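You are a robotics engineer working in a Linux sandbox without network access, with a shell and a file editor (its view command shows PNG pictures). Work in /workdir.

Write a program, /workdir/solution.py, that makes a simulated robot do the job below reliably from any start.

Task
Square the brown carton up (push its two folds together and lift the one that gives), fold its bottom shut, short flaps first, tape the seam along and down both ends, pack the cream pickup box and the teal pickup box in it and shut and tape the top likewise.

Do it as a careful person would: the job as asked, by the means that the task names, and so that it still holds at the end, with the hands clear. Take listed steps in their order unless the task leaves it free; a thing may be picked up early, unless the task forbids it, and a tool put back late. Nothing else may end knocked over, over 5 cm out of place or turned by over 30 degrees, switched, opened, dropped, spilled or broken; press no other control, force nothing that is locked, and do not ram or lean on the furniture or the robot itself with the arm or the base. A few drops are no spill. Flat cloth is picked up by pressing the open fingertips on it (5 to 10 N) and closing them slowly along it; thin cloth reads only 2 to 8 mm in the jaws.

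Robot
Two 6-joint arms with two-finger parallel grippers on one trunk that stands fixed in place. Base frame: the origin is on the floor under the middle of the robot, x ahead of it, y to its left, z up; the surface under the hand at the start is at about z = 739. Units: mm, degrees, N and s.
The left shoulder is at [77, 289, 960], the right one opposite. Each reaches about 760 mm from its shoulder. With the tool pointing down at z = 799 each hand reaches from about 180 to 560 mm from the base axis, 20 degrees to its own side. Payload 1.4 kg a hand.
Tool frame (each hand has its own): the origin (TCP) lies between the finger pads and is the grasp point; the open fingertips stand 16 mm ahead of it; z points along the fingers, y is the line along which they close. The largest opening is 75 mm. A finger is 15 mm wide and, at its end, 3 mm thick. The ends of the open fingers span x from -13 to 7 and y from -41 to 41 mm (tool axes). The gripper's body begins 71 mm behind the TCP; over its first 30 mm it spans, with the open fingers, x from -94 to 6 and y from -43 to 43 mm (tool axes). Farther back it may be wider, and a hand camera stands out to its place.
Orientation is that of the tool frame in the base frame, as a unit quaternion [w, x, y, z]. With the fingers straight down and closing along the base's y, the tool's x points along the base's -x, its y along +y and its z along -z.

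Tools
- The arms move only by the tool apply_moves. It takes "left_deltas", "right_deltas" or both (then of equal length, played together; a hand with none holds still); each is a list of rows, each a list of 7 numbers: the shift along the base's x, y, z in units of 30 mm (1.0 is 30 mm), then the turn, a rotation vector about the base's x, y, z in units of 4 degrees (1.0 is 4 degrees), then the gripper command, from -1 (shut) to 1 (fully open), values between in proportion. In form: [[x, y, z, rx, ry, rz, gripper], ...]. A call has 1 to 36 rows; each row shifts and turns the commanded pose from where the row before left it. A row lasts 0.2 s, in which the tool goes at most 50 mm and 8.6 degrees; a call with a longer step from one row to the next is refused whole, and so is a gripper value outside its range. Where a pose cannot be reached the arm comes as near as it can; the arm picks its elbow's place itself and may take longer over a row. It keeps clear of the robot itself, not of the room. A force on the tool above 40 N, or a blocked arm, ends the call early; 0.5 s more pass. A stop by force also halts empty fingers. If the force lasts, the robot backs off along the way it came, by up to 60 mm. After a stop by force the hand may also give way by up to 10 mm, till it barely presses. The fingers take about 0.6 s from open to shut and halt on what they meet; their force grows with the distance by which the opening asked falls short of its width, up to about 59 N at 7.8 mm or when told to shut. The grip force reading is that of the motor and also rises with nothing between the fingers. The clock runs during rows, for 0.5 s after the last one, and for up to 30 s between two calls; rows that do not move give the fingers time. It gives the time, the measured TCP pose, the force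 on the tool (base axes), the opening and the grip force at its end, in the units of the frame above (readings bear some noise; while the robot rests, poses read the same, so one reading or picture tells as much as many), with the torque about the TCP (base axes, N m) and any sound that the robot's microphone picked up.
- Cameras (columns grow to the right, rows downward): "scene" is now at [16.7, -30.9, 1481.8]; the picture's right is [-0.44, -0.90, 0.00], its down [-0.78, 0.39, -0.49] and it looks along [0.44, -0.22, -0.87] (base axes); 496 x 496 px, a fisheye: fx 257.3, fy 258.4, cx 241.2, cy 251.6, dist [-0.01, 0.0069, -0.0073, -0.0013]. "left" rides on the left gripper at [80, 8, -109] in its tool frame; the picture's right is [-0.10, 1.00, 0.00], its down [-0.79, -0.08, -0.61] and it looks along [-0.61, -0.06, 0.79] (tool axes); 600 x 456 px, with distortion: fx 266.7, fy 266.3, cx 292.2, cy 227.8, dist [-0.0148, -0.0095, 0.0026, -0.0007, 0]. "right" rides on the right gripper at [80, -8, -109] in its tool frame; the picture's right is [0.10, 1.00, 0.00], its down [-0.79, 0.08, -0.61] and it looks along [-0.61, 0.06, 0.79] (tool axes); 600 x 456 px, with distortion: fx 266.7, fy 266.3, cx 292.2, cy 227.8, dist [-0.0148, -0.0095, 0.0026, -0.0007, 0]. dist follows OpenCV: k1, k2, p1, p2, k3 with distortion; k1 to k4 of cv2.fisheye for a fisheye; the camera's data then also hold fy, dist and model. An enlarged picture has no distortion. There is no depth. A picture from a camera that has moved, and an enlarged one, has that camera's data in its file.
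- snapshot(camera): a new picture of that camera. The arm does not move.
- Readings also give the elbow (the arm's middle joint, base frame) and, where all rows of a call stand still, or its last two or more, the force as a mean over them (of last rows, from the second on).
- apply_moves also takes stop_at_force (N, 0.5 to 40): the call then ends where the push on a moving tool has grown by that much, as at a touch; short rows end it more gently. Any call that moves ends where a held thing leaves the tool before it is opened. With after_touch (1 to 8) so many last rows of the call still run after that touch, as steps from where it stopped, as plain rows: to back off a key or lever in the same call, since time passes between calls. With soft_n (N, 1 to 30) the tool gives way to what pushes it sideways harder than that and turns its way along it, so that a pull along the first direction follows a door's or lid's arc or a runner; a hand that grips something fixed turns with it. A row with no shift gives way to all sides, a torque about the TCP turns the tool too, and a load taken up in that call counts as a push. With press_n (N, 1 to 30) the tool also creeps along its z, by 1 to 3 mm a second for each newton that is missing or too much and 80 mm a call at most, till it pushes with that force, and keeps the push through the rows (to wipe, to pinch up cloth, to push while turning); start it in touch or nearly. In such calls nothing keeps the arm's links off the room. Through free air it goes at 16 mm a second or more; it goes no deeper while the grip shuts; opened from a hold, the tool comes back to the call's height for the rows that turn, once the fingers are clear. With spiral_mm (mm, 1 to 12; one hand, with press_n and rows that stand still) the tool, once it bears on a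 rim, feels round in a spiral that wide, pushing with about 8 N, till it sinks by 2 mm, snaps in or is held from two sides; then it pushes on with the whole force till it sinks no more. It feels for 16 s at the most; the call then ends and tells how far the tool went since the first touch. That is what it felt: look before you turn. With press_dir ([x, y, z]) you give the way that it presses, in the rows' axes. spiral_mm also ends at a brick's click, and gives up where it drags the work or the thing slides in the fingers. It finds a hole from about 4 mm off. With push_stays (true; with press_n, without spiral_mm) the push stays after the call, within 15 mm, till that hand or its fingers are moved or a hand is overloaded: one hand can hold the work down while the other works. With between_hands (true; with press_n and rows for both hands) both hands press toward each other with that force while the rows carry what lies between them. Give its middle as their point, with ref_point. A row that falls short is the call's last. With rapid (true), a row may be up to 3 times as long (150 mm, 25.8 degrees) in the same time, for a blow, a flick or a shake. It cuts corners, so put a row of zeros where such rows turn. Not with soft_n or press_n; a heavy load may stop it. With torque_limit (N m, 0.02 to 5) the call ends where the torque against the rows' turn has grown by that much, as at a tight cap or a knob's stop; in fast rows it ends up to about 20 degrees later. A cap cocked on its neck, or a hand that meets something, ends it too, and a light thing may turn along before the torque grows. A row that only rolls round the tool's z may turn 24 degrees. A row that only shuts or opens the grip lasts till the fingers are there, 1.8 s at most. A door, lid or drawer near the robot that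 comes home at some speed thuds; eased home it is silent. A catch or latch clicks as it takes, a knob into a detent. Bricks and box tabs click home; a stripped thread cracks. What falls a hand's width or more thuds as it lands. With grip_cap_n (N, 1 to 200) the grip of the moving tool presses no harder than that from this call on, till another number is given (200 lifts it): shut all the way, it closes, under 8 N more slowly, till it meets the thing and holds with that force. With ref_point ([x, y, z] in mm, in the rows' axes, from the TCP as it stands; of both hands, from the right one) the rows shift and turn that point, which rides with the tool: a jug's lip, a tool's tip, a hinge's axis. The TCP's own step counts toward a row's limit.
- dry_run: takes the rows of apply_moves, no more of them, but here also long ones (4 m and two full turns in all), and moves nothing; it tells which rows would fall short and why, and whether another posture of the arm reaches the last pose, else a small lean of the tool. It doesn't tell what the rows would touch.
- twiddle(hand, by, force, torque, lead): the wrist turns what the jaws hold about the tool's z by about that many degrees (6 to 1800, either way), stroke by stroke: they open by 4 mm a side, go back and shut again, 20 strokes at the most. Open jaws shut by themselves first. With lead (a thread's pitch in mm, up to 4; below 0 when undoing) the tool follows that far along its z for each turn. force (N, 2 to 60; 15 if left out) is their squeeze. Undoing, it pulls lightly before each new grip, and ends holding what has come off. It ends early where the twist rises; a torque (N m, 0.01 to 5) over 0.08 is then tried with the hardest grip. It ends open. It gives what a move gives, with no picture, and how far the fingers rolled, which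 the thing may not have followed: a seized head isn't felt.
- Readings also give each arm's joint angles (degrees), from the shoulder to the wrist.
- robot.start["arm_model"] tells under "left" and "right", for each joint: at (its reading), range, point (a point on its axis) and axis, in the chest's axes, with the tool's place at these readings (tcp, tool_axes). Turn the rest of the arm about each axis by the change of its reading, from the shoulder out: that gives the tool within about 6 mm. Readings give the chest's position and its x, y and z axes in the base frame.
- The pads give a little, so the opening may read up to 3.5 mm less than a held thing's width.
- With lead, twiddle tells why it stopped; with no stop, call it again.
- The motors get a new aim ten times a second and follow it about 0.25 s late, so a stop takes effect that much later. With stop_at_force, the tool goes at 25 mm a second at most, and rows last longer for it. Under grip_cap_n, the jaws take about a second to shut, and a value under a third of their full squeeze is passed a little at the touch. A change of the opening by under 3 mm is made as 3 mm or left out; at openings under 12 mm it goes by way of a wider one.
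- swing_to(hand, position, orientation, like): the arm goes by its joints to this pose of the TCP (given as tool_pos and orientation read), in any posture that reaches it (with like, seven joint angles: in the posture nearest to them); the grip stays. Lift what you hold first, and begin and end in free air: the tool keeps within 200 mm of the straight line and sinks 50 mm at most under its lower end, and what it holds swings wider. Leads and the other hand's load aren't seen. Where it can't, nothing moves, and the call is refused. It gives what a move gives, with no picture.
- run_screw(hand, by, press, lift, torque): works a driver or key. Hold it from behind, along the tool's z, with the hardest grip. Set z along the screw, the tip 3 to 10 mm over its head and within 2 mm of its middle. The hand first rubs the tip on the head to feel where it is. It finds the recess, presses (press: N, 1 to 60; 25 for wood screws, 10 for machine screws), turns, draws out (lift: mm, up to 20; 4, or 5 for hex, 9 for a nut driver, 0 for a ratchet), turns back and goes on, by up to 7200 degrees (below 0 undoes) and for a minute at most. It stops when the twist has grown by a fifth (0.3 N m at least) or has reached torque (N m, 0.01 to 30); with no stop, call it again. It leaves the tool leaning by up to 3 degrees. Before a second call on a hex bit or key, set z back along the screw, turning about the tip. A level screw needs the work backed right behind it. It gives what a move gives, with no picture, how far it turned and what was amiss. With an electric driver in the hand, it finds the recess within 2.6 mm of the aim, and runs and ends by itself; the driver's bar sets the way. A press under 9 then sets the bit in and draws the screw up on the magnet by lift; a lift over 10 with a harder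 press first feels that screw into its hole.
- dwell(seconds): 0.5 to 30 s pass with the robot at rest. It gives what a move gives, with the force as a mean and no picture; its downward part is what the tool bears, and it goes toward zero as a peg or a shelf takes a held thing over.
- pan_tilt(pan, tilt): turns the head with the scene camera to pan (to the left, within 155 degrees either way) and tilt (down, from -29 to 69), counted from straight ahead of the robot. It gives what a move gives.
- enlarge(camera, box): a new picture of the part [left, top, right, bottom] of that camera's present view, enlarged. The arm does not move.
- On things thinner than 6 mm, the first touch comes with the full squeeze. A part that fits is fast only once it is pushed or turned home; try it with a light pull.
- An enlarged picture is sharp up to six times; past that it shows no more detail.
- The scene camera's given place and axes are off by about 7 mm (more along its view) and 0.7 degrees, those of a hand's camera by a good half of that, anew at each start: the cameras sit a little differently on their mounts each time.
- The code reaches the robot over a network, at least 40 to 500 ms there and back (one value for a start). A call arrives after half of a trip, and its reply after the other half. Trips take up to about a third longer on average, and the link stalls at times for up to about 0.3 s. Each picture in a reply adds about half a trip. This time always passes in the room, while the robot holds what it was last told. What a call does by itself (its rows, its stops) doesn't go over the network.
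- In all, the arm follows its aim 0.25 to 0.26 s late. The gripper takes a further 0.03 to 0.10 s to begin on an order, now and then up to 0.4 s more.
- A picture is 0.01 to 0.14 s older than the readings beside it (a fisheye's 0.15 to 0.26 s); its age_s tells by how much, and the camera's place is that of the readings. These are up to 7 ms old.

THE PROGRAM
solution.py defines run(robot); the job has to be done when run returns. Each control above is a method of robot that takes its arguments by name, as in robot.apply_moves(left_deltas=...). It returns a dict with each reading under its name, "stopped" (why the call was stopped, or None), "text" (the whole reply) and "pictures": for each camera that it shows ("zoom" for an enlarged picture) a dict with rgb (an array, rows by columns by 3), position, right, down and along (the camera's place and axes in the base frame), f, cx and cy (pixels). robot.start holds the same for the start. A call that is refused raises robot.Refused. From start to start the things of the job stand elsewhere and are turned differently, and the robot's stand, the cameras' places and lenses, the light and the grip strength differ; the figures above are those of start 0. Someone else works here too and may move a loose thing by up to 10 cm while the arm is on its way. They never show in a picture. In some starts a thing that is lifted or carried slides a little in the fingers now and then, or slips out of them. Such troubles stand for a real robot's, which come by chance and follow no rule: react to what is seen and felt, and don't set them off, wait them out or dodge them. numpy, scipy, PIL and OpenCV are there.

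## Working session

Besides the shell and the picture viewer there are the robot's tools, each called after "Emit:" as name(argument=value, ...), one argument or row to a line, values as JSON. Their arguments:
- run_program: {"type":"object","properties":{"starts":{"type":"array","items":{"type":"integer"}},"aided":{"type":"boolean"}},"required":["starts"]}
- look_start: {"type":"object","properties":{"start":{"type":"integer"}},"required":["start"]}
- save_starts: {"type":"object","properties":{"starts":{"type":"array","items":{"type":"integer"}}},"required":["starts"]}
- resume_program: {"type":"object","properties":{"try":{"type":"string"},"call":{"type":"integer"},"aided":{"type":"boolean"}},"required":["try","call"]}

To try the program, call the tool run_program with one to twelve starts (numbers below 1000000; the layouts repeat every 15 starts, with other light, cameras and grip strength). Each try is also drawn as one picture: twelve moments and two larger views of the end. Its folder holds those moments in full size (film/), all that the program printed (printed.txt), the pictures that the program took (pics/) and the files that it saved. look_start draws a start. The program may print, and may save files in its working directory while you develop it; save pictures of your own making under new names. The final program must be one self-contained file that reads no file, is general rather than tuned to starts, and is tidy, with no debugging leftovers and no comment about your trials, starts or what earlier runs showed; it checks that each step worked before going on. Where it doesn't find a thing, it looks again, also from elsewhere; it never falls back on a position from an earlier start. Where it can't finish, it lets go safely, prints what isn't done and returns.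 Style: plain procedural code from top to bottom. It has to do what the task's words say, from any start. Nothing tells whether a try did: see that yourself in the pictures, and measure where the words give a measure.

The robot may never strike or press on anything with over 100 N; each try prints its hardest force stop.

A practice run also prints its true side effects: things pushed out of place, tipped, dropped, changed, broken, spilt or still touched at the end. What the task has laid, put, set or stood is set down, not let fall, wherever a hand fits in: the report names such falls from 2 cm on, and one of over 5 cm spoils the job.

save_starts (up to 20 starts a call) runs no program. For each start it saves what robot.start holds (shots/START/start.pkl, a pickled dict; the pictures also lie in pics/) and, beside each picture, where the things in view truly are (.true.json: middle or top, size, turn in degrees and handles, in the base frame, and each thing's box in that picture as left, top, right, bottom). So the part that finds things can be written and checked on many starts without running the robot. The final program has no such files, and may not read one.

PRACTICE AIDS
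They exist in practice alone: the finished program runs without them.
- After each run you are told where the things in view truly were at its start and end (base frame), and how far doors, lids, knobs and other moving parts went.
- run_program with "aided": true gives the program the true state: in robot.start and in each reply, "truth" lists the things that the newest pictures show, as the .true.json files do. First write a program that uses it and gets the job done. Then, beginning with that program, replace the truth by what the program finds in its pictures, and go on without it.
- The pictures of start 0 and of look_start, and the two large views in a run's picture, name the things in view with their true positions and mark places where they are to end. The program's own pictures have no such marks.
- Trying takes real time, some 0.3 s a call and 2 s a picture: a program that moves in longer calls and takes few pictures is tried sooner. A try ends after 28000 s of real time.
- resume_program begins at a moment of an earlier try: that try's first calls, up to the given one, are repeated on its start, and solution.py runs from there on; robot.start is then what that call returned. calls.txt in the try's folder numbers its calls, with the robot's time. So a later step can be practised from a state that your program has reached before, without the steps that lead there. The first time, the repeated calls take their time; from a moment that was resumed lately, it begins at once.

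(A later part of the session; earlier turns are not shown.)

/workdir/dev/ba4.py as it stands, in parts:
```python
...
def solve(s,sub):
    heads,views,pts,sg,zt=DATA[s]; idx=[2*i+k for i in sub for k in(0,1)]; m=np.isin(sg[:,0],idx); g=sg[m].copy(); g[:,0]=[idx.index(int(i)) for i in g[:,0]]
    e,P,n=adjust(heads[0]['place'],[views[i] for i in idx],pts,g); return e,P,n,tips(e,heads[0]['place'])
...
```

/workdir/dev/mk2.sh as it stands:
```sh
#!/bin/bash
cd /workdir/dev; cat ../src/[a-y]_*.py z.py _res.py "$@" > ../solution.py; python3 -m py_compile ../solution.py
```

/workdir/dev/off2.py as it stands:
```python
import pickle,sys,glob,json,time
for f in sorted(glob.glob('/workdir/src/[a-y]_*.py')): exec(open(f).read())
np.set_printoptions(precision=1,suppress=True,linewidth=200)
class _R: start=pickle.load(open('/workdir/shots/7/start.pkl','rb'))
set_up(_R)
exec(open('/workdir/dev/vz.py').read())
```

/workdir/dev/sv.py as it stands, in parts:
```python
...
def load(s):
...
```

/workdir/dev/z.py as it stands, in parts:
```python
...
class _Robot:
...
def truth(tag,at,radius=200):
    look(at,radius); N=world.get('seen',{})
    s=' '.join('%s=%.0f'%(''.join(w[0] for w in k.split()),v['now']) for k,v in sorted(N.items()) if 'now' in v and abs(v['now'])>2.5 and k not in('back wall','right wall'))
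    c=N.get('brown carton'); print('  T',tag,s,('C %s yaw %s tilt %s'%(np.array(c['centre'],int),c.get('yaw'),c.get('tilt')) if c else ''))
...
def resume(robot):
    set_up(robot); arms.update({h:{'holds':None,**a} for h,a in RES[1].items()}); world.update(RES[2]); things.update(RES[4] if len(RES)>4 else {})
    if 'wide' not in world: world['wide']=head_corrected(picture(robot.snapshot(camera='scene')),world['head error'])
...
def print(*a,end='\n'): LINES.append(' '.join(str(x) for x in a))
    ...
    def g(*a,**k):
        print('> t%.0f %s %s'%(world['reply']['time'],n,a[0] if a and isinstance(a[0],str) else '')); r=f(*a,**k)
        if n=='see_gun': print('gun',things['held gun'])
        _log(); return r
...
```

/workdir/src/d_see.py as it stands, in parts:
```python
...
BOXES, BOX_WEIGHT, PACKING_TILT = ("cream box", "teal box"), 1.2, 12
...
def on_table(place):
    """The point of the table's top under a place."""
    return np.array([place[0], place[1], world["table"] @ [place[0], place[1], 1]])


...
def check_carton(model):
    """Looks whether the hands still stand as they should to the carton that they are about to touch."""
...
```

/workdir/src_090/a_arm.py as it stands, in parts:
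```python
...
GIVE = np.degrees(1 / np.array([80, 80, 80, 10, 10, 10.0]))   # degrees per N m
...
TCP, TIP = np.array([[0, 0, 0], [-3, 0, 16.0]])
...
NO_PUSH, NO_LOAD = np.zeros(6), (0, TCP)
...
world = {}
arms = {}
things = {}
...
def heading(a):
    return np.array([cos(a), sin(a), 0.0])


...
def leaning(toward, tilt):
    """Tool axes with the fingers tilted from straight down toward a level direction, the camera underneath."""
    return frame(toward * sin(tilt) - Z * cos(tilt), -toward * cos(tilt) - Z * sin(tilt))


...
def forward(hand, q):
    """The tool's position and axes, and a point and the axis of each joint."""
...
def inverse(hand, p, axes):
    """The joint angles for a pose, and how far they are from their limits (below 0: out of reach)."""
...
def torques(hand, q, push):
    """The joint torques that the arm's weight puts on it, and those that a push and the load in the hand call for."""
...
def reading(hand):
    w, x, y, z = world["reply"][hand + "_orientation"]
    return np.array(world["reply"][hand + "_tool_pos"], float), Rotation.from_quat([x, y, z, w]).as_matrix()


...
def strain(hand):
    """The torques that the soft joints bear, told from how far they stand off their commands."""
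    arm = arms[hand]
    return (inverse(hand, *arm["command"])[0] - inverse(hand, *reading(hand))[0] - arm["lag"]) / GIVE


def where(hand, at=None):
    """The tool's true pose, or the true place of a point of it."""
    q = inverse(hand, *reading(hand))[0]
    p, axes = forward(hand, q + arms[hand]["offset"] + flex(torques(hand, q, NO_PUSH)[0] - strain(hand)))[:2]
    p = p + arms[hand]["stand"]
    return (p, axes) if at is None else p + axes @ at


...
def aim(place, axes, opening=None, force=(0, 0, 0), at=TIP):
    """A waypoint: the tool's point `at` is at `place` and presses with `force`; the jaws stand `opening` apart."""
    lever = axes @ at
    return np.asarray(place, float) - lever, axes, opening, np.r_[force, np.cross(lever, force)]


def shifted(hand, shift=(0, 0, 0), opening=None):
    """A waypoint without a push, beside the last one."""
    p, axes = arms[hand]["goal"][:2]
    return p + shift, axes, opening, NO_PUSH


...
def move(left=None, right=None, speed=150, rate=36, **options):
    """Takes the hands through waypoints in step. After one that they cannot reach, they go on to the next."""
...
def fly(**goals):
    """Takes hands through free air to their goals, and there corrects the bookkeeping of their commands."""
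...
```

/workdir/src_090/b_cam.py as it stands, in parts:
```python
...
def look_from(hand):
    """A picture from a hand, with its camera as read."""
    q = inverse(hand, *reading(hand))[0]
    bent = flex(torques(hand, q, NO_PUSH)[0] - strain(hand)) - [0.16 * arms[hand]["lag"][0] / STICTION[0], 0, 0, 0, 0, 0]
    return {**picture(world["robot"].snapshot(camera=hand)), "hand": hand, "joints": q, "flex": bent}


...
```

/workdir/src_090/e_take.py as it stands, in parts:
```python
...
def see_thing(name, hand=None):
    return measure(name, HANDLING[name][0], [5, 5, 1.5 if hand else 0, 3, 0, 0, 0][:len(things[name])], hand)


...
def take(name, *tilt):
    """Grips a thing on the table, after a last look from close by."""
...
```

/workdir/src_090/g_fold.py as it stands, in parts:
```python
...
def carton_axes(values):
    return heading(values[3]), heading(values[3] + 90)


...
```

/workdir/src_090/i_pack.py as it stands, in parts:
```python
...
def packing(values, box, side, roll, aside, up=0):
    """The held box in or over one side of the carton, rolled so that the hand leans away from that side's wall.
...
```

```bash
cd /workdir; cat src/i_pack.py; sed -n 1,125p src/g_fold.py
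```

```text
# ---------------------------------------------------------------- turning the carton over and packing it

def tipping(values, lying, place):
    """The lines through the carton, a little behind its centre of weight, as it is tipped forward by a quarter turn."""
    half, to_flaps, to_bottom = WIDTH / 2 + BOARD, LEG, LONG_HINGE + BOARD / 2
    behind, ahead, height = (22, to_bottom + 22, half) if lying else (12, half + 12, to_flaps - 8)
    yaw = values[3] + 180 * lying
    start, lines = on_table(values) + heading(yaw + 90) * behind, []
    for s in np.linspace(0, 1, 10):
        up = height * cos(90 * s) + ahead * sin(90 * s) + (7 if 0 < s < 1 else -2 * s)
        lines.append(np.r_[start + s * (place - start) + Z * up, yaw + s * (90 - yaw), 88 * s - 48])
    return lines


def turn_over():
    """Turns the carton onto its taped bottom by two quarter turns."""
    make_room(HANDLING)
    turn_carton(0, 90)
    place, quarters = work_place(0), 0
    stages = [(standing_carton, np.r_[place + Z * LEG, 90, 90, open_flaps()[::-1]]),
              (lying_carton, np.r_[place, -90, 90]),
              (standing_carton, np.r_[place + Z * (LONG_HINGE + BOARD / 2), 90, 90, open_flaps()])]
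    for _ in range(7):
        attempt(carry_by_end_walls, stages[quarters][0], tipping(things["carton"], quarters, place), 12)
        quarters = recognise(stages)
        if quarters == 2:
            return
    raise Failed("the carton could not be turned over")


def packing(values, box, side, roll, aside, up=0):
    """The held box in or over one side of the carton, rolled so that the hand leans away from that side's wall.

    The boxes go toward the left hand's end, which leaves the other short flap room to be creased.
    """
    along, across = carton_axes(values)
    floor = on_table(values) + along * 22 + Z * 2 * BOARD
    height = (box[6] - 3) * cos(roll) + box[5] / 2 * sin(roll) + up
    return aim(floor + side * across * aside + Z * height, turn(side * roll * along) @ leaning(along, PACKING_TILT), at=TCP)


def put_in(name, side, roll, aside):
    """Sets a box down on the carton's bottom, or on the other box if that lies in its way."""
    take(name)
    box = things[name]
    move(right=shifted("right", Z * 110), speed=120)
    fly(right=aim(on_table(things["carton"]) + [0, -230, 220], leaning(heading(45), PACKING_TILT), at=TCP))
    check_carton(standing_carton)
    values = things["carton"]
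    move(right=packing(values, box, side, 0, aside, 175), speed=120)
    way_in = [packing(values, box, side, roll * s, aside, up) for s, up in ((0, 150), (0.7, 85), (1, 40))]
    move(right=way_in, speed=50)
    for up in (26, 13, 0):
        goal = packing(values, box, side, roll, aside, up)
        move(right=goal, speed=50)
        if where("right")[0][2] > goal[0][2] + 9:
            world["boxes astray"] = True
            break
    arms["right"].update(holds=None, load=NO_LOAD)
    things[name] = np.r_[on_table(goal[0]), values[3], box[4:]]
    move(right=[shifted("right")] * 2 + [shifted("right", opening=box[5] + 7)] * 4)
    move(right=way_in[::-1], speed=60, grip_cap_n=200)


def in_carton(name):
    return (abs(np.array(carton_axes(things["carton"])) @ (things[name][:3] - things["carton"][:3])) < [LENGTH / 2, WIDTH / 2]).all()


def seen_inside(name):
    """Looks into the carton from the right hand for the box's colour."""
    floor, (along, across) = on_table(things["carton"]), carton_axes(things["carton"])
    move(right=aim(floor - along * 20 + Z * 205, leaning(along, PACKING_TILT), 75, at=TCP))
    pic = hand_corrected(look_from("right"), arms["right"])
    park("right")
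    red, green, _ = cv2.blur(colours(pic, sheet(floor + Z * 40 - along * 95 - across * 65, along, across, 190, 130)), (5, 5)).T
    card = green - red < np.percentile(green - red, 30)
    tint, light = (shade - np.median(shade[card]) for shade in (green - red, green))
    return np.mean((tint > 0.3) & (light > -0.2) if name == "teal box" else (tint > 0.06) & (light > 0.45)) > 0.05


def settle_boxes():
    """Lifts the carton's right end by its flap, so that a box that lies astray slides out of that flap's way."""
    values = things["carton"]
    along, across = carton_axes(values)
    edge = on_table(values) + along * (LENGTH / 2 + BOARD)
    p, axes = astride_short_flap("right", values, 0)[:2]
    way_up = [aim(edge + turn(a * across) @ (p - edge), turn(0.6 * a * across) @ axes, 0, at=TCP) for a in (0, 0, 0, 0, 12, 24, 38, 38)]
    fly(right=astride_short_flap("right", values, 40, 65))
    check_carton(standing_carton)
    move(right=astride_short_flap("right", values, 40), speed=80, grip_cap_n=200)
    move(right=way_up + way_up[:2:-1], speed=40)
    move(right=[astride_short_flap("right", values, 40)] * 4 + [astride_short_flap("right", values, 40, 65)])
    park("right")


def pack(name, side, roll, aside):
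    for _ in range(8):
        place = see_thing(name)[:2]
        if in_carton(name):
            return
        if norm(place - things["carton"][:2]) < 235:
            turn_carton(min(place[1] + 280, 160), 90)
        make_room([name])
        turn_carton(0, 90)
        if not attempt(put_in, name, side, roll, aside):
            see_flaps(things["carton"][5:9], (5, 6, 7, 8))
        if seen_inside(name):
            world["boxes astray"] |= name in fallen
            return
    raise Failed("the %s could not be packed" % name)


# ---------------------------------------------------------------- turning the standing carton and folding its flaps
# The left hand works on the flaps at the positive end and side of the carton's axes, the right hand on the others.

FOR_TAPING = 62, 31    # the y and the yaw at which both arms reach all along the seam


def carton_axes(values):
    return heading(values[3]), heading(values[3] + 90)


def see_flaps(expected, doubtful):
    """Measures the standing carton and the angles of its upper flaps, trying every angle for the doubtful ones."""
    values = np.r_[things["carton"][:5], expected, things["carton"][9:]]
    values, _, pic = seek("carton", standing_carton, values, [5, 5, 0, 3, 2] + [5] * 4 + [1] * 4)

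    def support(option):
        evidence, count = ratings(standing_carton, option, np.zeros((1, len(option))), [pic], 3)
        return evidence[0] - 0.25 * count

    for i in doubtful:
        values = max((np.r_[values[:i], angle, values[i + 1:]] for angle in range(-30, 112, 2)), key=support)
    things["carton"] = values
    return measure("carton", standing_carton, [2, 2, 0, 1, 1] + [2] * 8)[5:9]


def on_end_walls(line, out=0, squeeze=0, back=0):
    """The outsides of both hands' fingertips where a line meets the end walls, or drawn back and up.

    A line is x, y, z, yaw and how far the hands are turned about it.
    """
    along, across = carton_axes(line)
    grip = []
    for inward, toward in ((-along, -Y), (along, heading(75 + line[3] / 6))):
        axes = turn(line[4] * along) @ frame(leaning(toward, 52)[:, 2], across)
        grip.append(aim(line[:3] - inward * (LENGTH / 2 + BOARD + 2 + out) + (Z * (line[2] < on_table(line)[2] + 90) - axes[:, 2]) * back, axes, 0, inward * squeeze))
    return grip


def carry_by_end_walls(model, lines, squeeze):
    """Takes the carton between the fingertips on the first line and leaves it on the last."""
    fly(**dict(zip(HANDS, on_end_walls(lines[0] * [1, 1, 1, 1, 0], 25, back=70))))
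    check_carton(model)
    move_both([on_end_walls(lines[0], 15)])
    move_both([on_end_walls(lines[0], 0, force) for force in (2, 5, squeeze)], speed=40)
    move_both([on_end_walls(line, 0, squeeze) for line in lines], speed=50)
    move_both([on_end_walls(lines[-1]), on_end_walls(lines[-1], 20), on_end_walls(lines[-1] * [1, 1, 1, 1, 0], 30, back=70)], speed=100)
    park(*HANDS)


def astride_short_flap(hand, line, opening, up=0):
    along, across = carton_axes(line)
    return aim(line[:3] + along * SIDE[hand] * (LENGTH + BOARD) / 2 + Z * (85 + up), leaning(-across, 48), opening, at=TCP)


def carry_by_flaps(lines):
    """Takes the carton by its upright short flaps; while it is open at both ends, a squeeze would fold it flat again."""
    fly(**{hand: astride_short_flap(hand, lines[0], 40, 65) for hand in HANDS})
    check_carton(standing_carton)
    steps = [(lines[0], 40)] + [(line, 0) for line in lines[:1] * 4 + lines] + [(lines[-1], 40)] * 4 + [(lines[-1], 40, 65)]
    move(**{hand: [astride_short_flap(hand, *step) for step in steps] for hand in HANDS}, speed=60)
    park(*HANDS)


def turn_carton(y, yaw, slack=18):
    """Carries the standing carton to y in the middle of the table, and turns it."""
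    carried = 0
    for _ in range(8):
        start, limp = things["carton"][:4], things["carton"][5:].max() < 60
        goal = np.r_[work_place(y)[:2], start[2], yaw + (yaw - start[3]) / 20]
        if norm(goal[:2] - start[:2]) < slack + 2 * carried and abs(yaw - start[3]) < 2 + slack / 8 + carried:
            return
        lines = [np.r_[start + s * (goal - start), 0] + [0, 0, 15 if 0 < s < 1 else 10, 0, 0] for s in np.linspace(0, 1, 7)]
        if attempt(carry_by_flaps, lines) if limp else attempt(carry_by_end_walls, standing_carton, lines, 9):
            things["carton"], carried = np.r_[goal, things["carton"][4:]], carried + 1
        measure("carton", standing_carton, [6, 6, 0, 4, 2] + [2] * 8)
    raise Failed("the carton could not be turned")


def on_short_flap(hand, values, inward_by, up, push=0, tilt=35):
    """The fingertips at a place counted from a short flap's hinge."""
    out, aside = SIDE[hand] * np.array(carton_axes(values))
    spot = values[:3] + out * (LENGTH / 2 - inward_by) + aside * 12 + Z * (SHORT_HINGE + up)
    return aim(spot, leaning(-out, tilt), 0, -unit(out * up + Z * inward_by) * push)


def bend_short_flaps(values, seconds):
    """Bends both short flaps far down, so that they spring back to about level. Packed boxes stop the left one early."""
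    arc = [(8, 55, 4), (38, 50, 4), (55, 30, 4), (61, 0, 4), (53, -28, 4, 37), (41, -45, 4, 29), (25, -52, 4, 18), (9, -55, 4, 9)]
    arcs = {"left": arc[:5] + arc[4:5] * 3 if world["taped ends"] else arc, "right": arc}
    fly(**{hand: on_short_flap(hand, values, -30, 110) for hand in HANDS})
    check_carton(standing_carton)
    move(**{hand: on_short_flap(hand, values, -30, 55) for hand in HANDS})
    move(**{hand: [on_short_flap(hand, values, *step) for step in arcs[hand]] for hand in HANDS}, speed=60)
    wait(seconds)
    move(**{hand: [on_short_flap(hand, values, *step[:2], 0, *step[3:]) for step in arcs[hand][:1:-1] + [(30, 70), (-30, 120)]]
            for hand in HANDS}, speed=60)
    park(*HANDS)


def fold_short_flaps():
    due = np.array([62 if world["taped ends"] else 100, 100])
    for tries in range(5):
        turn_carton(0, 90, 40)
        if attempt(bend_short_flaps, things["carton"], 0.5 + tries):
            if (see_flaps([*due, *things["carton"][7:9]], (5, 6))[:2] > 0.65 * due).all():
                things["carton"][5:7] = np.maximum(things["carton"][5:7], 2 * due - 100)
                return
        else:
            see_flaps(things["carton"][5:9], (5, 6))
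    raise Failed("the short flaps would not stay folded")


def long_hinge(hand, values):
    """The point of the hinge at which a hand works on its long flap, and the way from there to the seam."""
    along, inward = heading(values[3]), -SIDE[hand] * heading(values[3] + 90)
    return values[:3] + along * 44 * world["taped ends"] - inward * (WIDTH + BOARD) / 2 + Z * LONG_HINGE, inward


def on_long_flap(hand, values, angle, push=0, radius=55):
    """The fingertips on the outside of a long flap that stands at an angle."""
    hinge, inward = long_hinge(hand, values)
    way, face = Z * cos(angle) + inward * sin(angle), inward * cos(angle) - Z * sin(angle)
    axes = leaning(turn((-10, -40)[HANDS.index(hand)] * Z) @ inward, np.interp(angle, [-30, 0, 20, 60], [55, 70, 70, 42]))
    slope = np.interp(angle, [6, 45, 85], [0, 40, 85])
    return aim(hinge + way * radius - face * 5, axes, 0, (inward * cos(slope) - Z * sin(slope)) * push)
```

```bash
cd /workdir; for s in 6 14; do awk '/put_in cream/{p=1} p{print} /bend_short/{if(p&&n++>0)exit}' runs/090_start$s/lines.txt | cut -c1-150 | head -24; echo; done
```

```text
> t729 put_in cream box
t737 #103 pickup_bo 381 -299 737 18 100 54 35 0.61 
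t748 #104 standing_ 380 1 786 91 89 0 -0 8 -3 90 89 89 90 0.39 bbf=90 btf=6 fbf=90 rbf=94
t768 #106 pickup_bo 516 -268 737 56 99 53 33 0.81 
t768 #107 pickup_bo 516 -268 737 56 99 53 33 0.84 
> t768 put_in teal box
t773 #109 pickup_bo 516 -267 736 56 99 53 33 0.80 
t784 #110 standing_ 382 5 786 90 89 -1 -0 7 -3 89 88 88 90 0.36 bbf=90 btf=6 fbf=90 rbf=91
> t804 settle_boxes 
t807 #112 standing_ 378 19 786 85 89 -2 -1 8 -2 89 87 89 91 0.35 bbf=90 btf=4 fbf=90 lbf=90 lw=91 rbf=90
!!! back_out t807 the carton has moved
t815 #113 standing_ 378 20 786 85 88 -1 -1 9 -3 89 87 89 91 0.38 btf=4 lbf=90 lw=91
t815 #114 standing_ 378 20 786 85 89 -1 -1 9 -2 90 87 88 90 0.37 btf=4 lbf=90 lw=91
> t815 bend_short_flaps 
t823 #115 standing_ 378 20 786 85 88 -1 -1 9 -2 90 87 88 90 0.37 bbf=90 btf=4 fbf=90 lbf=90 lw=91 rbf=90
  !! t829 stopped in row 13 (left hand): the force on the tool passed its limit at 46 N (the readings are from after the stop); the commanded pose is 
!!! back_out t829 an arm stopped in row 13 (left hand): the force on the tool 
!!! reach (1, 'left', 4, array([-21.,  14.,  71.,  87., -22.,  65.])) [('back_out', 1933), ('back_out', 964)]
t841 #116 standing_ 382 19 786 89 89 1 1 8 -2 90 87 88 90 0.38 btf=4 lbf=90 lw=91
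t841 #117 standing_ 382 19 786 90 88 1 2 9 -3 90 87 89 91 0.38 btf=4 lbf=90 lw=91
> t841 bend_short_flaps 

> t561 put_in cream box
t569 #87 pickup_bo 469 -273 727 27 96 52 34 0.69 
t580 #88 standing_ 373 1 777 88 92 1 0 3 -2 88 89 92 91 0.38 bbf=90 fbf=90 rbf=91
t599 #90 pickup_bo 346 -272 732 -30 95 51 33 0.65 
t599 #91 pickup_bo 346 -271 732 -30 95 51 33 0.67 
> t599 put_in teal box
t603 #93 pickup_bo 346 -272 732 -29 95 51 33 0.80 
t614 #94 standing_ 377 -1 777 85 92 -0 -1 3 -2 89 89 92 90 0.34 bbf=90 fbf=90 rbf=90
> t634 settle_boxes 
t636 #96 standing_ 373 12 777 79 91 -1 -1 3 -2 89 89 92 90 0.33 bbf=90 fbf=90 lbf=90 lw=88 rbf=90
!!! back_out t636 the carton has moved
t644 #97 standing_ 373 12 777 78 92 -1 7 2 -2 89 89 92 90 0.34 lbf=90 lw=88 rbf=90
t644 #98 standing_ 373 12 777 78 92 -1 -1 2 -2 88 89 91 88 0.38 lbf=90 lw=88 rbf=90
> t644 carry_by_end_walls 
t650 #99 standing_ 374 12 777 78 92 -1 -1 2 -1 88 89 91 89 0.37 bbf=90 fbf=90 lbf=90 lw=88 rbf=90
t662 #100 standing_ 378 4 777 87 93 -1 -1 3 -1 88 89 91 88 0.33 lbf=90 lw=88 rbf=90
> t662 bend_short_flaps 
t667 #101 standing_ 378 5 777 87 92 -0 -1 4 -2 88 89 90 89 0.35 bbf=90 fbf=90 lbf=90 lw=88 rbf=90
t685 #102 standing_ 378 -1 777 87 92 74 95 5 -2 88 88 90 88 0.44 lbf=90 ltf=74 lw=88 rbf=90 rtf=94
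t685 #103 standing_ 378 -1 777 87 92 74 94 5 -2 88 88 90 88 0.46 lbf=90 ltf=74 lw=88 rbf=90 rtf=94
> t685 carry_by_end_walls 
t691 #104 standing_ 379 -1 777 87 92 74 100 4 -2 88 88 91 89 0.42 bbf=90 fbf=90 lbf=90 ltf=74 lw=88 rbf=90 rtf=94
t706 #105 standing_ 379 63 777 30 92 74 99 1 -2 90 89 91 89 0.35 bbf=90 lbf=90 ltf=74 lw=88 rtf=94
> t706 crease_long_flaps 
```

```bash
cd /workdir/dev; cat > pk.py <<'EOF'
exec(open('off2.py').read())
import re
for r in sys.argv[1:]:
  for d in sorted(glob.glob('../runs/%s'%(r if 'start' in r else r+'_*'))):
    L=pickle.load(open(d+'/log2.pkl','rb')); print(d[8:])
    ts=[int(m) for m in re.findall(r'> t(\d+) put_in',open(d+'/lines.txt').read())]
    for t0 in ts:
        o=[]
        for t,a,w,rep,th in L:
            if t0+10<t<t0+45 and len(th['carton'])>5:
                arms.update(a); world.update(w); world['reply']=rep; things.update(th)
                c=th['carton']; A=np.array([*carton_axes(c),Z]); p=A@(where('right')[0]-on_table(c)); g=A@(a['right']['goal'][0]-on_table(c))
                if g[2]<100 and abs(g[0])<60: o.append('z%d(%+d %+d %+d)'%(g[2],*(p-g)))
        print('  ',t0,*o)
EOF
python3 pk.py 090; python3 - <<'EOF'
import pickle,cv2,numpy as np
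T=[]
for s in (2,3,6,12,13,14):
    P=pickle.load(open('/workdir/runs/090_start%d/pics.pkl'%s,'rb'))
    import re
    t=int(re.findall(r'> t(\d+) settle',open('/workdir/runs/090_start%d/lines.txt'%s).read())[0])
    p=[p for p in P if p['by']=='right' and p['time']<=t+1][-1]
    T.append(cv2.resize(p['rgb'][:,:,::-1],(400,304)))
cv2.imwrite('/workdir/m.png',np.vstack([np.hstack(T[:3]),np.hstack(T[3:])]))
EOF
```

```text
090_start12
   532 z84(+0 +3 +0) z70(+0 +2 +2) z57(-1 +0 +11) z57(-3 +4 +1)
   571 z81(+0 +1 +0) z67(-2 +0 +1) z54(-4 +0 +12) z54(-6 +0 +9)
090_start13
   581 z85(+0 +1 +1) z71(+6 -2 +10) z71(+2 +0 +2)
   622 z83(-1 +0 +0) z69(-2 +0 +1) z56(-3 +1 +10) z56(-6 +1 +7)
090_start14
   561 z84(-3 -4 +1) z70(-2 -5 +3) z57(-3 -8 +12) z57(-7 -7 +8)
   599 z82(+13 +0 +16) z68(+9 +0 +5) z55(+2 +0 +14) z55(-1 +0 +8)
090_start2
   583 z85(-1 +0 +2) z71(-1 +3 +1) z58(-1 +1 +10) z58(-4 +1 +6)
   622 z83(-3 +0 +0) z69(-3 -2 +1) z56(-8 -1 +7) z43(-8 +0 +3) z43(-8 +1 +4)
090_start3
   839 z84(+0 +2 +3) z70(+0 +3 +2) z57(-1 +0 +11) z57(-2 +4 +1)
   888 z82(+10 -2 +17) z68(+20 -7 +24) z68(-1 -1 +1)
090_start6
   729 z85(-1 +0 +0) z71(+4 -4 +9) z71(+4 -3 +7)
   768 z82(+8 -1 +16) z68(+17 -8 +24) z68(+1 -3 +3)
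```

View /workdir/m.png

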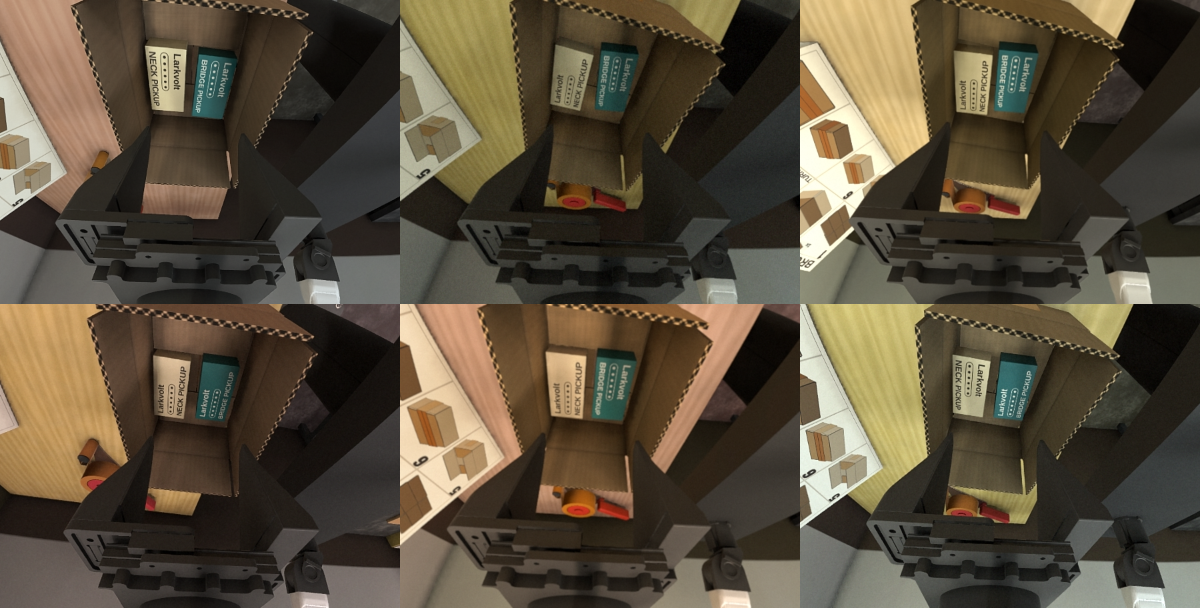

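```bash
cd /workdir/dev; python3 pk.py 081 074 | grep -v "^ *[0-9]*$" | head -40
```

```text
081_start0
   564 z45(+3 +3 +5) z45(+1 +2 +2)
   604 z43(+16 -11 +37) z43(+0 +0 +2)
081_start10
   724 z45(-4 -6 +7) z45(-4 -4 +3)
   767 z42(-7 -2 +19) z42(-5 +0 +8)
081_start11
   720 z44(+0 +0 +5) z44(+0 +0 +3)
   764 z41(+0 -1 +14) z41(+0 +2 +9)
081_start13
   580 z45(-1 -1 +1) z45(-1 +0 +1)
   620 z43(+11 -6 +31) z43(+5 -5 +25)
081_start14
081_start2
081_start3
081_start6
074_start4
   632 z44(-6 -5 +6) z44(-5 -4 +5)
074_start5
   650 z44(+0 +2 +3) z44(+0 +1 +2)
   686 z41(+1 -2 +8) z41(+0 +0 +5)
074_start6
074_start7
   520 z44(-1 -1 +5) z44(-3 -1 +1)
   558 z42(+0 +2 +1) z42(+0 +3 +0)
074_start8
   744 z44(-3 -4 +2) z44(-3 -3 +2)
   784 z43(+2 +1 +4) z43(+1 +3 +2)
074_start9
   909 z43(-3 -3 +2) z43(-2 -2 +2)
   946 z41(-2 -5 +4) z41(-3 -3 +2)
```

```bash
cd /workdir/dev; cat > pk2.py <<'EOF'
exec(open('off2.py').read())
import re
for r in sys.argv[1:]:
  for d in sorted(glob.glob('../runs/%s'%(r if 'start' in r else r+'_*'))):
    L=pickle.load(open(d+'/log2.pkl','rb'))
    ts=[int(m) for m in re.findall(r'> t(\d+) put_in',open(d+'/lines.txt').read())]
    for t0 in ts:
        for t,a,w,rep,th in L:
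            if t0+10<t<t0+35 and len(th['carton'])>5 and a['right']['holds']:
                arms.update(a); world.update(w); world['reply']=rep; things.update(th)
                c=th['carton']; A=np.array([*carton_axes(c),Z]); p=A@(where('right')[0]-on_table(c)); g=A@(a['right']['goal'][0]-on_table(c))
                if g[2]<100 and abs(g[0])<60 and (p-g)[2]>6:
                    q=inverse('right',*reading('right'))[0]; P,ax,pts,pins=forward('right',q)
                    tau=-(strain('right')-torques('right',q,NO_PUSH)[1])
                    J=np.c_[np.cross(pins,P-pts)/1000,pins]; W=np.linalg.solve(J,tau); F,M=A@W[:3],A@W[3:]*1000
                    r0=np.cross(F,M)/(F@F); at=r0+F*(160-p[2]-r0[2])/F[2]
                    print(d[8:],t0,'z%d'%p[2],'F',F.round(1),'line at z160',(at+p).round(),'tool',(A.T@at@where('right')[1]).round())
EOF
python3 pk2.py 090 081; python3 - <<'EOF'
import pickle,cv2,numpy as np
P=pickle.load(open('/workdir/runs/090_start6/pics.pkl','rb'))
cv2.imwrite('/workdir/m.png',np.hstack([cv2.resize(P[i]['rgb'][:,:,::-1],(560,560)) for i in (110,112)]))
EOF
```

```text
090_start12 532 z69 F [-5.5  7.2  3.7] line at z160 [ 194. -219.  160.] tool [-175. -209.   12.]
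090_start12 571 z67 F [-7.4  9.   3.5] line at z160 [ 283. -358.  160.] tool [-298. -348. -124.]
090_start13 581 z82 F [-2.4  2.6  2.6] line at z160 [ 170. -124.  160.] tool [-149. -111.   -9.]
090_start13 622 z67 F [-2.3  2.   3.3] line at z160 [ 64. -46. 160.] tool [-66. -46. -96.]
090_start14 561 z70 F [-6.5  3.6  4. ] line at z160 [200. -88. 160.] tool [-192.  -78.  -28.]
090_start14 599 z98 F [-2.2  3.6  4.1] line at z160 [ 148. -162.  160.] tool [-131. -170.  -70.]
090_start14 599 z69 F [ 5.2 -4.9  5.5] line at z160 [-178.  117.  160.] tool [ 182.  116. -107.]
090_start2 583 z69 F [-5.   5.7  3.9] line at z160 [ 139. -123.  160.] tool [-128. -119.  -30.]
090_start2 622 z64 F [-19.1  19.4   0.1] line at z160 [ 31273. -31728.    160.] tool [-32316. -30658.   -986.]
090_start3 888 z100 F [-1.4  2.7  4.9] line at z160 [ 104. -105.  160.] tool [ -89. -112.  -66.]
090_start3 888 z92 F [-7.3  9.1  5. ] line at z160 [ 321. -384.  160.] tool [-291. -392.  -59.]
090_start6 729 z80 F [ 2.  -2.2  3.3] line at z160 [-72. 155. 160.] tool [  67.  152. -154.]
090_start6 768 z99 F [ 2.4 -3.1  5.6] line at z160 [-63.  92. 160.] tool [ 78.  84. -65.]
090_start6 768 z93 F [ 11.  -13.5  10.2] line at z160 [-188.  192.  160.] tool [202. 196. -89.]
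081_start0 604 z81 F [ 0.7 -2.9 12.1] line at z160 [ 21.  43. 160.] tool [ -6.  47. -72.]
081_start10 724 z52 F [-6.7  5.7  1.6] line at z160 [ 541. -410.  160.] tool [-506. -392.  128.]
081_start10 767 z61 F [-15.6  18.2   4.5] line at z160 [ 476. -564.  160.] tool [-494. -550. -133.]
081_start11 764 z56 F [ 6.6 -7.6  6.1] line at z160 [-198.  176.  160.] tool [ 200.  176. -108.]
081_start13 620 z75 F [ 3.5 -5.2 10.7] line at z160 [-49.  74. 160.] tool [ 60.  76. -89.]
```

View /workdir/m.png

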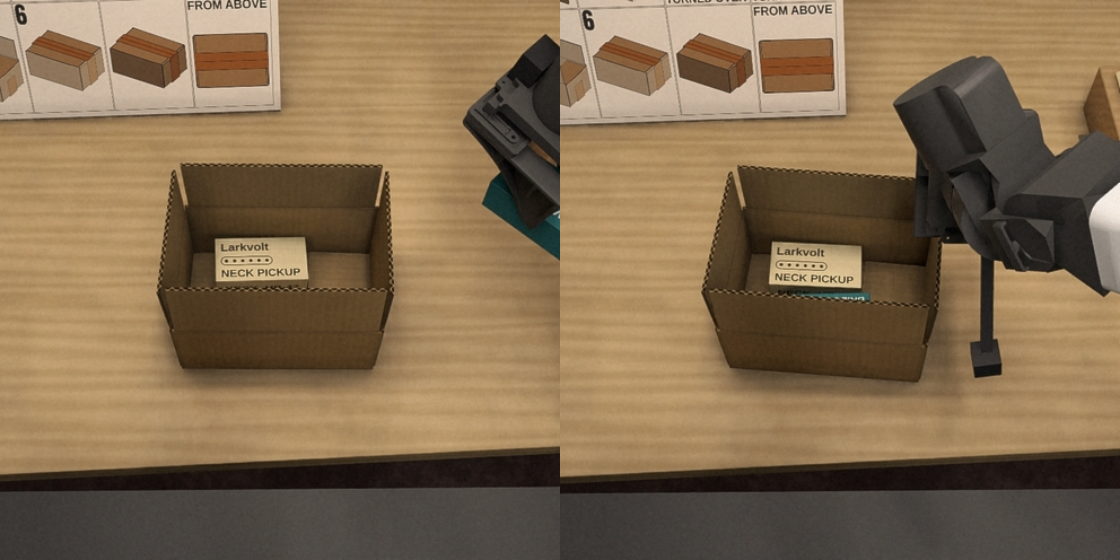

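```bash
cd /workdir/dev; awk '$0~/ 76[6-9]\.| 77[0]\./' ../runs/090_start6/calls.txt | cut -c1-70 | head; cat res2.py
```

```text
365 767.8 s apply_moves
366 768.0 s enlarge
367 769.2 s enlarge
368 770.3 s enlarge
exec(open('/workdir/dev/off2.py').read())
import os
d=glob.glob('/workdir/runs/%s*'%sys.argv[1])[0]; n=int(sys.argv[2])
t=[float(l.split()[1]) for l in open(d+'/calls.txt') if l.split() and l.split()[0]==str(n)][0]
if os.path.exists(d+'/log2.pkl'): L=[l for l in pickle.load(open(d+'/log2.pkl','rb')) if l[0]<=t+.11][-1]; L[2].pop('seen',0)
else:
    l=[l for l in pickle.load(open(d+'/log.pkl','rb')) if l[1]['time']<=t+.11][-1]; e=pickle.load(open('/workdir/dev/F.pkl','rb'))['7'][0]; world['reply']=l[1]
    for i,h in enumerate(HANDS):
        arms[h].update(offset=e[12*i:][:6],mount=e[12*i:][6:12],goal=(0,0,float((l[0][h][2]+1)*37.5))); take_stock(h); arms[h]['command']=tuple(l[0][h][:2])
    L=(l[1]['time'],arms,{'head error':e[24:]})
print(d,t,L[0]); open('/workdir/dev/_res.py','w').write('RES=pickle.loads(%r)\n'%pickle.dumps(L))
```

```bash
cd /workdir/dev; python3 res2.py 090_start6 368; cat > f20.py <<'EOF'
def main(robot):
    resume(robot); name,side,roll,aside="teal box", 1, 14, 24
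    see_thing(name); take(name); box=things[name]
    move(right=shifted("right", Z * 110), speed=120)
    fly(right=aim(on_table(things["carton"]) + [0, -230, 220], leaning(heading(45), PACKING_TILT), at=TCP))
    check_carton(standing_carton); values=things['carton']
    fly(left=aim(on_table(values)+[-60,215,190],leaning(heading(-65),40),75))
    move(right=packing(values, box, side, 0, aside, 175), speed=120)
    for s, up in ((0, 150), (0.7, 85), (1,60),(1, 40),(1,26),(1,13),(1,0)):
        g=packing(values, box, side, roll * s, aside, up); move(right=g,speed=50)
        A=np.array([*carton_axes(values),Z]); print(up,(A@(where('right')[0]-g[0])).round(),inverse('right',*g[:2])[0].round(),(strain('right')*GIVE).round(1))
        if up in(85,40,13): truth('',values[:3]+Z*60,190); look_from('left')
EOF
./mk2.sh f20.py
```

```text
/workdir/runs/090_start6 770.3 767.8
```

Emit:
resume_program(
  try="090_start6",
  call=368,
  aided=true,
)

```text
start 6: the program ran to its end; ended at 804 s after 24 calls; force stops 0; side effects: carton right top is still touched; bridge box is still touched; carton left top is still touched; neck box is still touched; picture: runs/091_start6/film.png
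truly, at the start (base frame, mm): cream pickup box middle [389.0, -229.0, 766.0], turned -162.0 degrees; brown carton inside top [372.0, 163.0, 822.0], turned -76.0 degrees; teal pickup box middle [500.0, -225.0, 766.0], turned 55.0 degrees; brown carton left bottom flap middle [328.0, 184.0, 756.0], turned to 0.0 degrees (shut 90.0, open 0.0); brown carton front bottom flap middle [331.0, 153.0, 750.0], turned to 0.0 degrees (shut 90.0, open 0.0); brown carton left wall middle [403.0, 202.0, 756.0], turned to 2.0 degrees (shut 90.0, open 0.0); brown carton back bottom flap middle [364.0, 17.0, 759.0], turned to 0.0 degrees (shut 90.0, open 0.0); brown carton left top flap middle [478.0, 220.0, 756.0], turned to 0.0 degrees (shut 90.0, open 0.0); brown carton back wall middle [443.0, 37.0, 759.0], turned to 178.0 degrees (shut 90.0, open 0.0); brown carton right bottom flap middle [375.0, -11.0, 753.0], turned to -0.0 degrees (shut 90.0, open 0.0); brown carton front top flap middle [489.0, 192.0, 750.0], turned to 0.0 degrees (shut 90.0, open 0.0); brown carton right wall middle [450.0, 7.0, 753.0], turned to 2.0 degrees (shut 90.0, open 0.0); red jack plug middle [561.0, -473.0, 790.0], turned -88.0 degrees; yellow jack plug middle [558.0, -413.0, 790.0], turned -88.0 degrees; green jack plug middle [556.0, -353.0, 790.0], turned -88.0 degrees; brown carton back top flap middle [522.0, 56.0, 759.0], turned to 0.0 degrees (shut 90.0, open 0.0)
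truly, at the end (base frame, mm): brown carton middle [451.0, -2.0, 796.0], turned -96.0 degrees; cream pickup box middle [422.0, 22.0, 772.0], turned -93.0 degrees; brown carton inside top [380.0, 6.0, 756.0], turned -96.0 degrees; teal pickup box middle [361.0, 23.0, 787.0], turned 90.0 degrees; brown carton back bottom flap middle [344.0, 13.0, 750.0], turned to 89.8 degrees (shut 90.0, open 0.0); brown carton back wall middle [309.0, 17.0, 796.0], turned to 88.6 degrees (shut 90.0, open 0.0); brown carton left bottom flap middle [386.0, 73.0, 754.0], turned to 89.9 degrees (shut 90.0, open 0.0); brown carton front bottom flap middle [416.0, 2.0, 750.0], turned to 90.3 degrees (shut 90.0, open 0.0); brown carton right bottom flap middle [374.0, -58.0, 755.0], turned to 90.5 degrees (shut 90.0, open 0.0); brown carton left wall middle [391.0, 109.0, 796.0], turned to 91.4 degrees (shut 90.0, open 0.0); brown carton back top flap middle [312.0, 17.0, 878.0], turned to 4.5 degrees (shut 90.0, open 0.0); brown carton right wall middle [369.0, -94.0, 796.0], turned to 91.4 degrees (shut 90.0, open 0.0); brown carton left top flap middle [391.0, 110.0, 873.0], turned to -2.3 degrees (shut 90.0, open 0.0); brown carton front top flap middle [451.0, -2.0, 877.0], turned to 1.0 degrees (shut 90.0, open 0.0); brown carton right top flap middle [369.0, -99.0, 873.0], turned to -7.5 degrees (shut 90.0, open 0.0); red tape gun middle [401.0, 489.0, 777.0], turned -25.0 degrees
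truly, parts that move: brown carton left bottom flap turns from 90 (shut) to 0 (open) degrees: 0 at the start, 0 to 168.7 on the way, 89.9 at the end; brown carton front bottom flap turns from 90 (shut) to 0 (open) degrees: 0 at the start, 0 to 90.6 on the way, 90.3 at the end; brown carton left wall turns from 90 (shut) to 0 (open) degrees: 2 at the start, 2 to 135 on the way, 91.4 at the end; brown carton back bottom flap turns from 90 (shut) to 0 (open) degrees: 0 at the start, -1.2 to 89.8 on the way, 89.8 at the end; brown carton left top flap turns from 90 (shut) to 0 (open) degrees: 0 at the start, -5 to 0 on the way, -2.3 at the end; brown carton back wall turns from 90 (shut) to 0 (open) degrees: 178 at the start, 45 to 178 on the way, 88.6 at the end; brown carton right bottom flap turns from 90 (shut) to 0 (open) degrees: -0 at the start, -0 to 167.9 on the way, 90.5 at the end; brown carton front top flap turns from 90 (shut) to 0 (open) degrees: 0 at the start, -1.6 to 3.6 on the way, 1 at the end
[]
```

```bash
cd /workdir/dev; cut -c1-200 ../runs/091_start6/lines.txt; python3 - <<'EOF'
import pickle,cv2,numpy as np
P=pickle.load(open('/workdir/runs/091_start6/pics.pkl','rb'))[-6:]
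cv2.imwrite('/workdir/m.png',np.vstack([np.hstack([cv2.resize(p['rgb'][:,:,::-1],(480,480)) for p in P[::2]]),np.hstack([cv2.resize(p['rgb'][::-1,::-1,::-1],(480,365)) for p in P[1::2]])]))
EOF
```

```text
t770 #0 pickup_bo 516 -268 737 56 99 53 33 0.80 
t774 #1 pickup_bo 516 -267 737 56 99 53 33 0.79 
t786 #2 standing_ 382 5 786 90 89 -1 -0 9 -2 90 89 90 90 0.36 bbf=90 btf=6 fbf=90 rbf=91
150 [ 2.  6. -6.] [ 48.  39.  64.  68.   8. -41.] [-0.3 -0.8 -0.8  0.1 -0.4 -0.3]
85 [ 0.  0. -2.] [ 46.  48.  63.  68.  15. -43.] [-0.1 -0.1 -1.2  1.2  0.2  0.1]
  T  bbf=90 btf=5 fbf=90 lbf=90 lw=91 rbf=91 C [460   1 796] yaw -91.0 tilt 90
60 [-2. -1.  0.] [ 45.  53.  60.  69.  18. -44.] [ 0.1  0.1 -1.   0.8  0.1  0.1]
40 [15. -7. 12.] [ 45.  54.  62.  65.  18. -44.] [ 0.   0.9  0.4  2.3 -1.7  0.5]
  T  bbf=90 btf=4 fbf=90 lbf=90 ltf=-5 lw=91 rbf=91 C [450   3 798] yaw -97.0 tilt 90
26 [-2.  1.  2.] [ 45.  55.  64.  63.  18. -44.] [ 0.1  0.1 -0.6  0.  -0.3  0.6]
13 [-5.  3. 10.] [ 45.  56.  65.  61.  18. -44.] [-0.1  0.9 -0.4 -1.3  1.   0.1]
  T  bbf=90 btf=4 fbf=90 lbf=90 lw=91 rbf=91 rtf=-7 C [452   5 796] yaw -96.0 tilt 90
0 [-6.  2.  5.] [ 45.  57.  66.  58.  18. -44.] [ 0.   0.4 -0.6 -0.6  1.  -0.1]
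```

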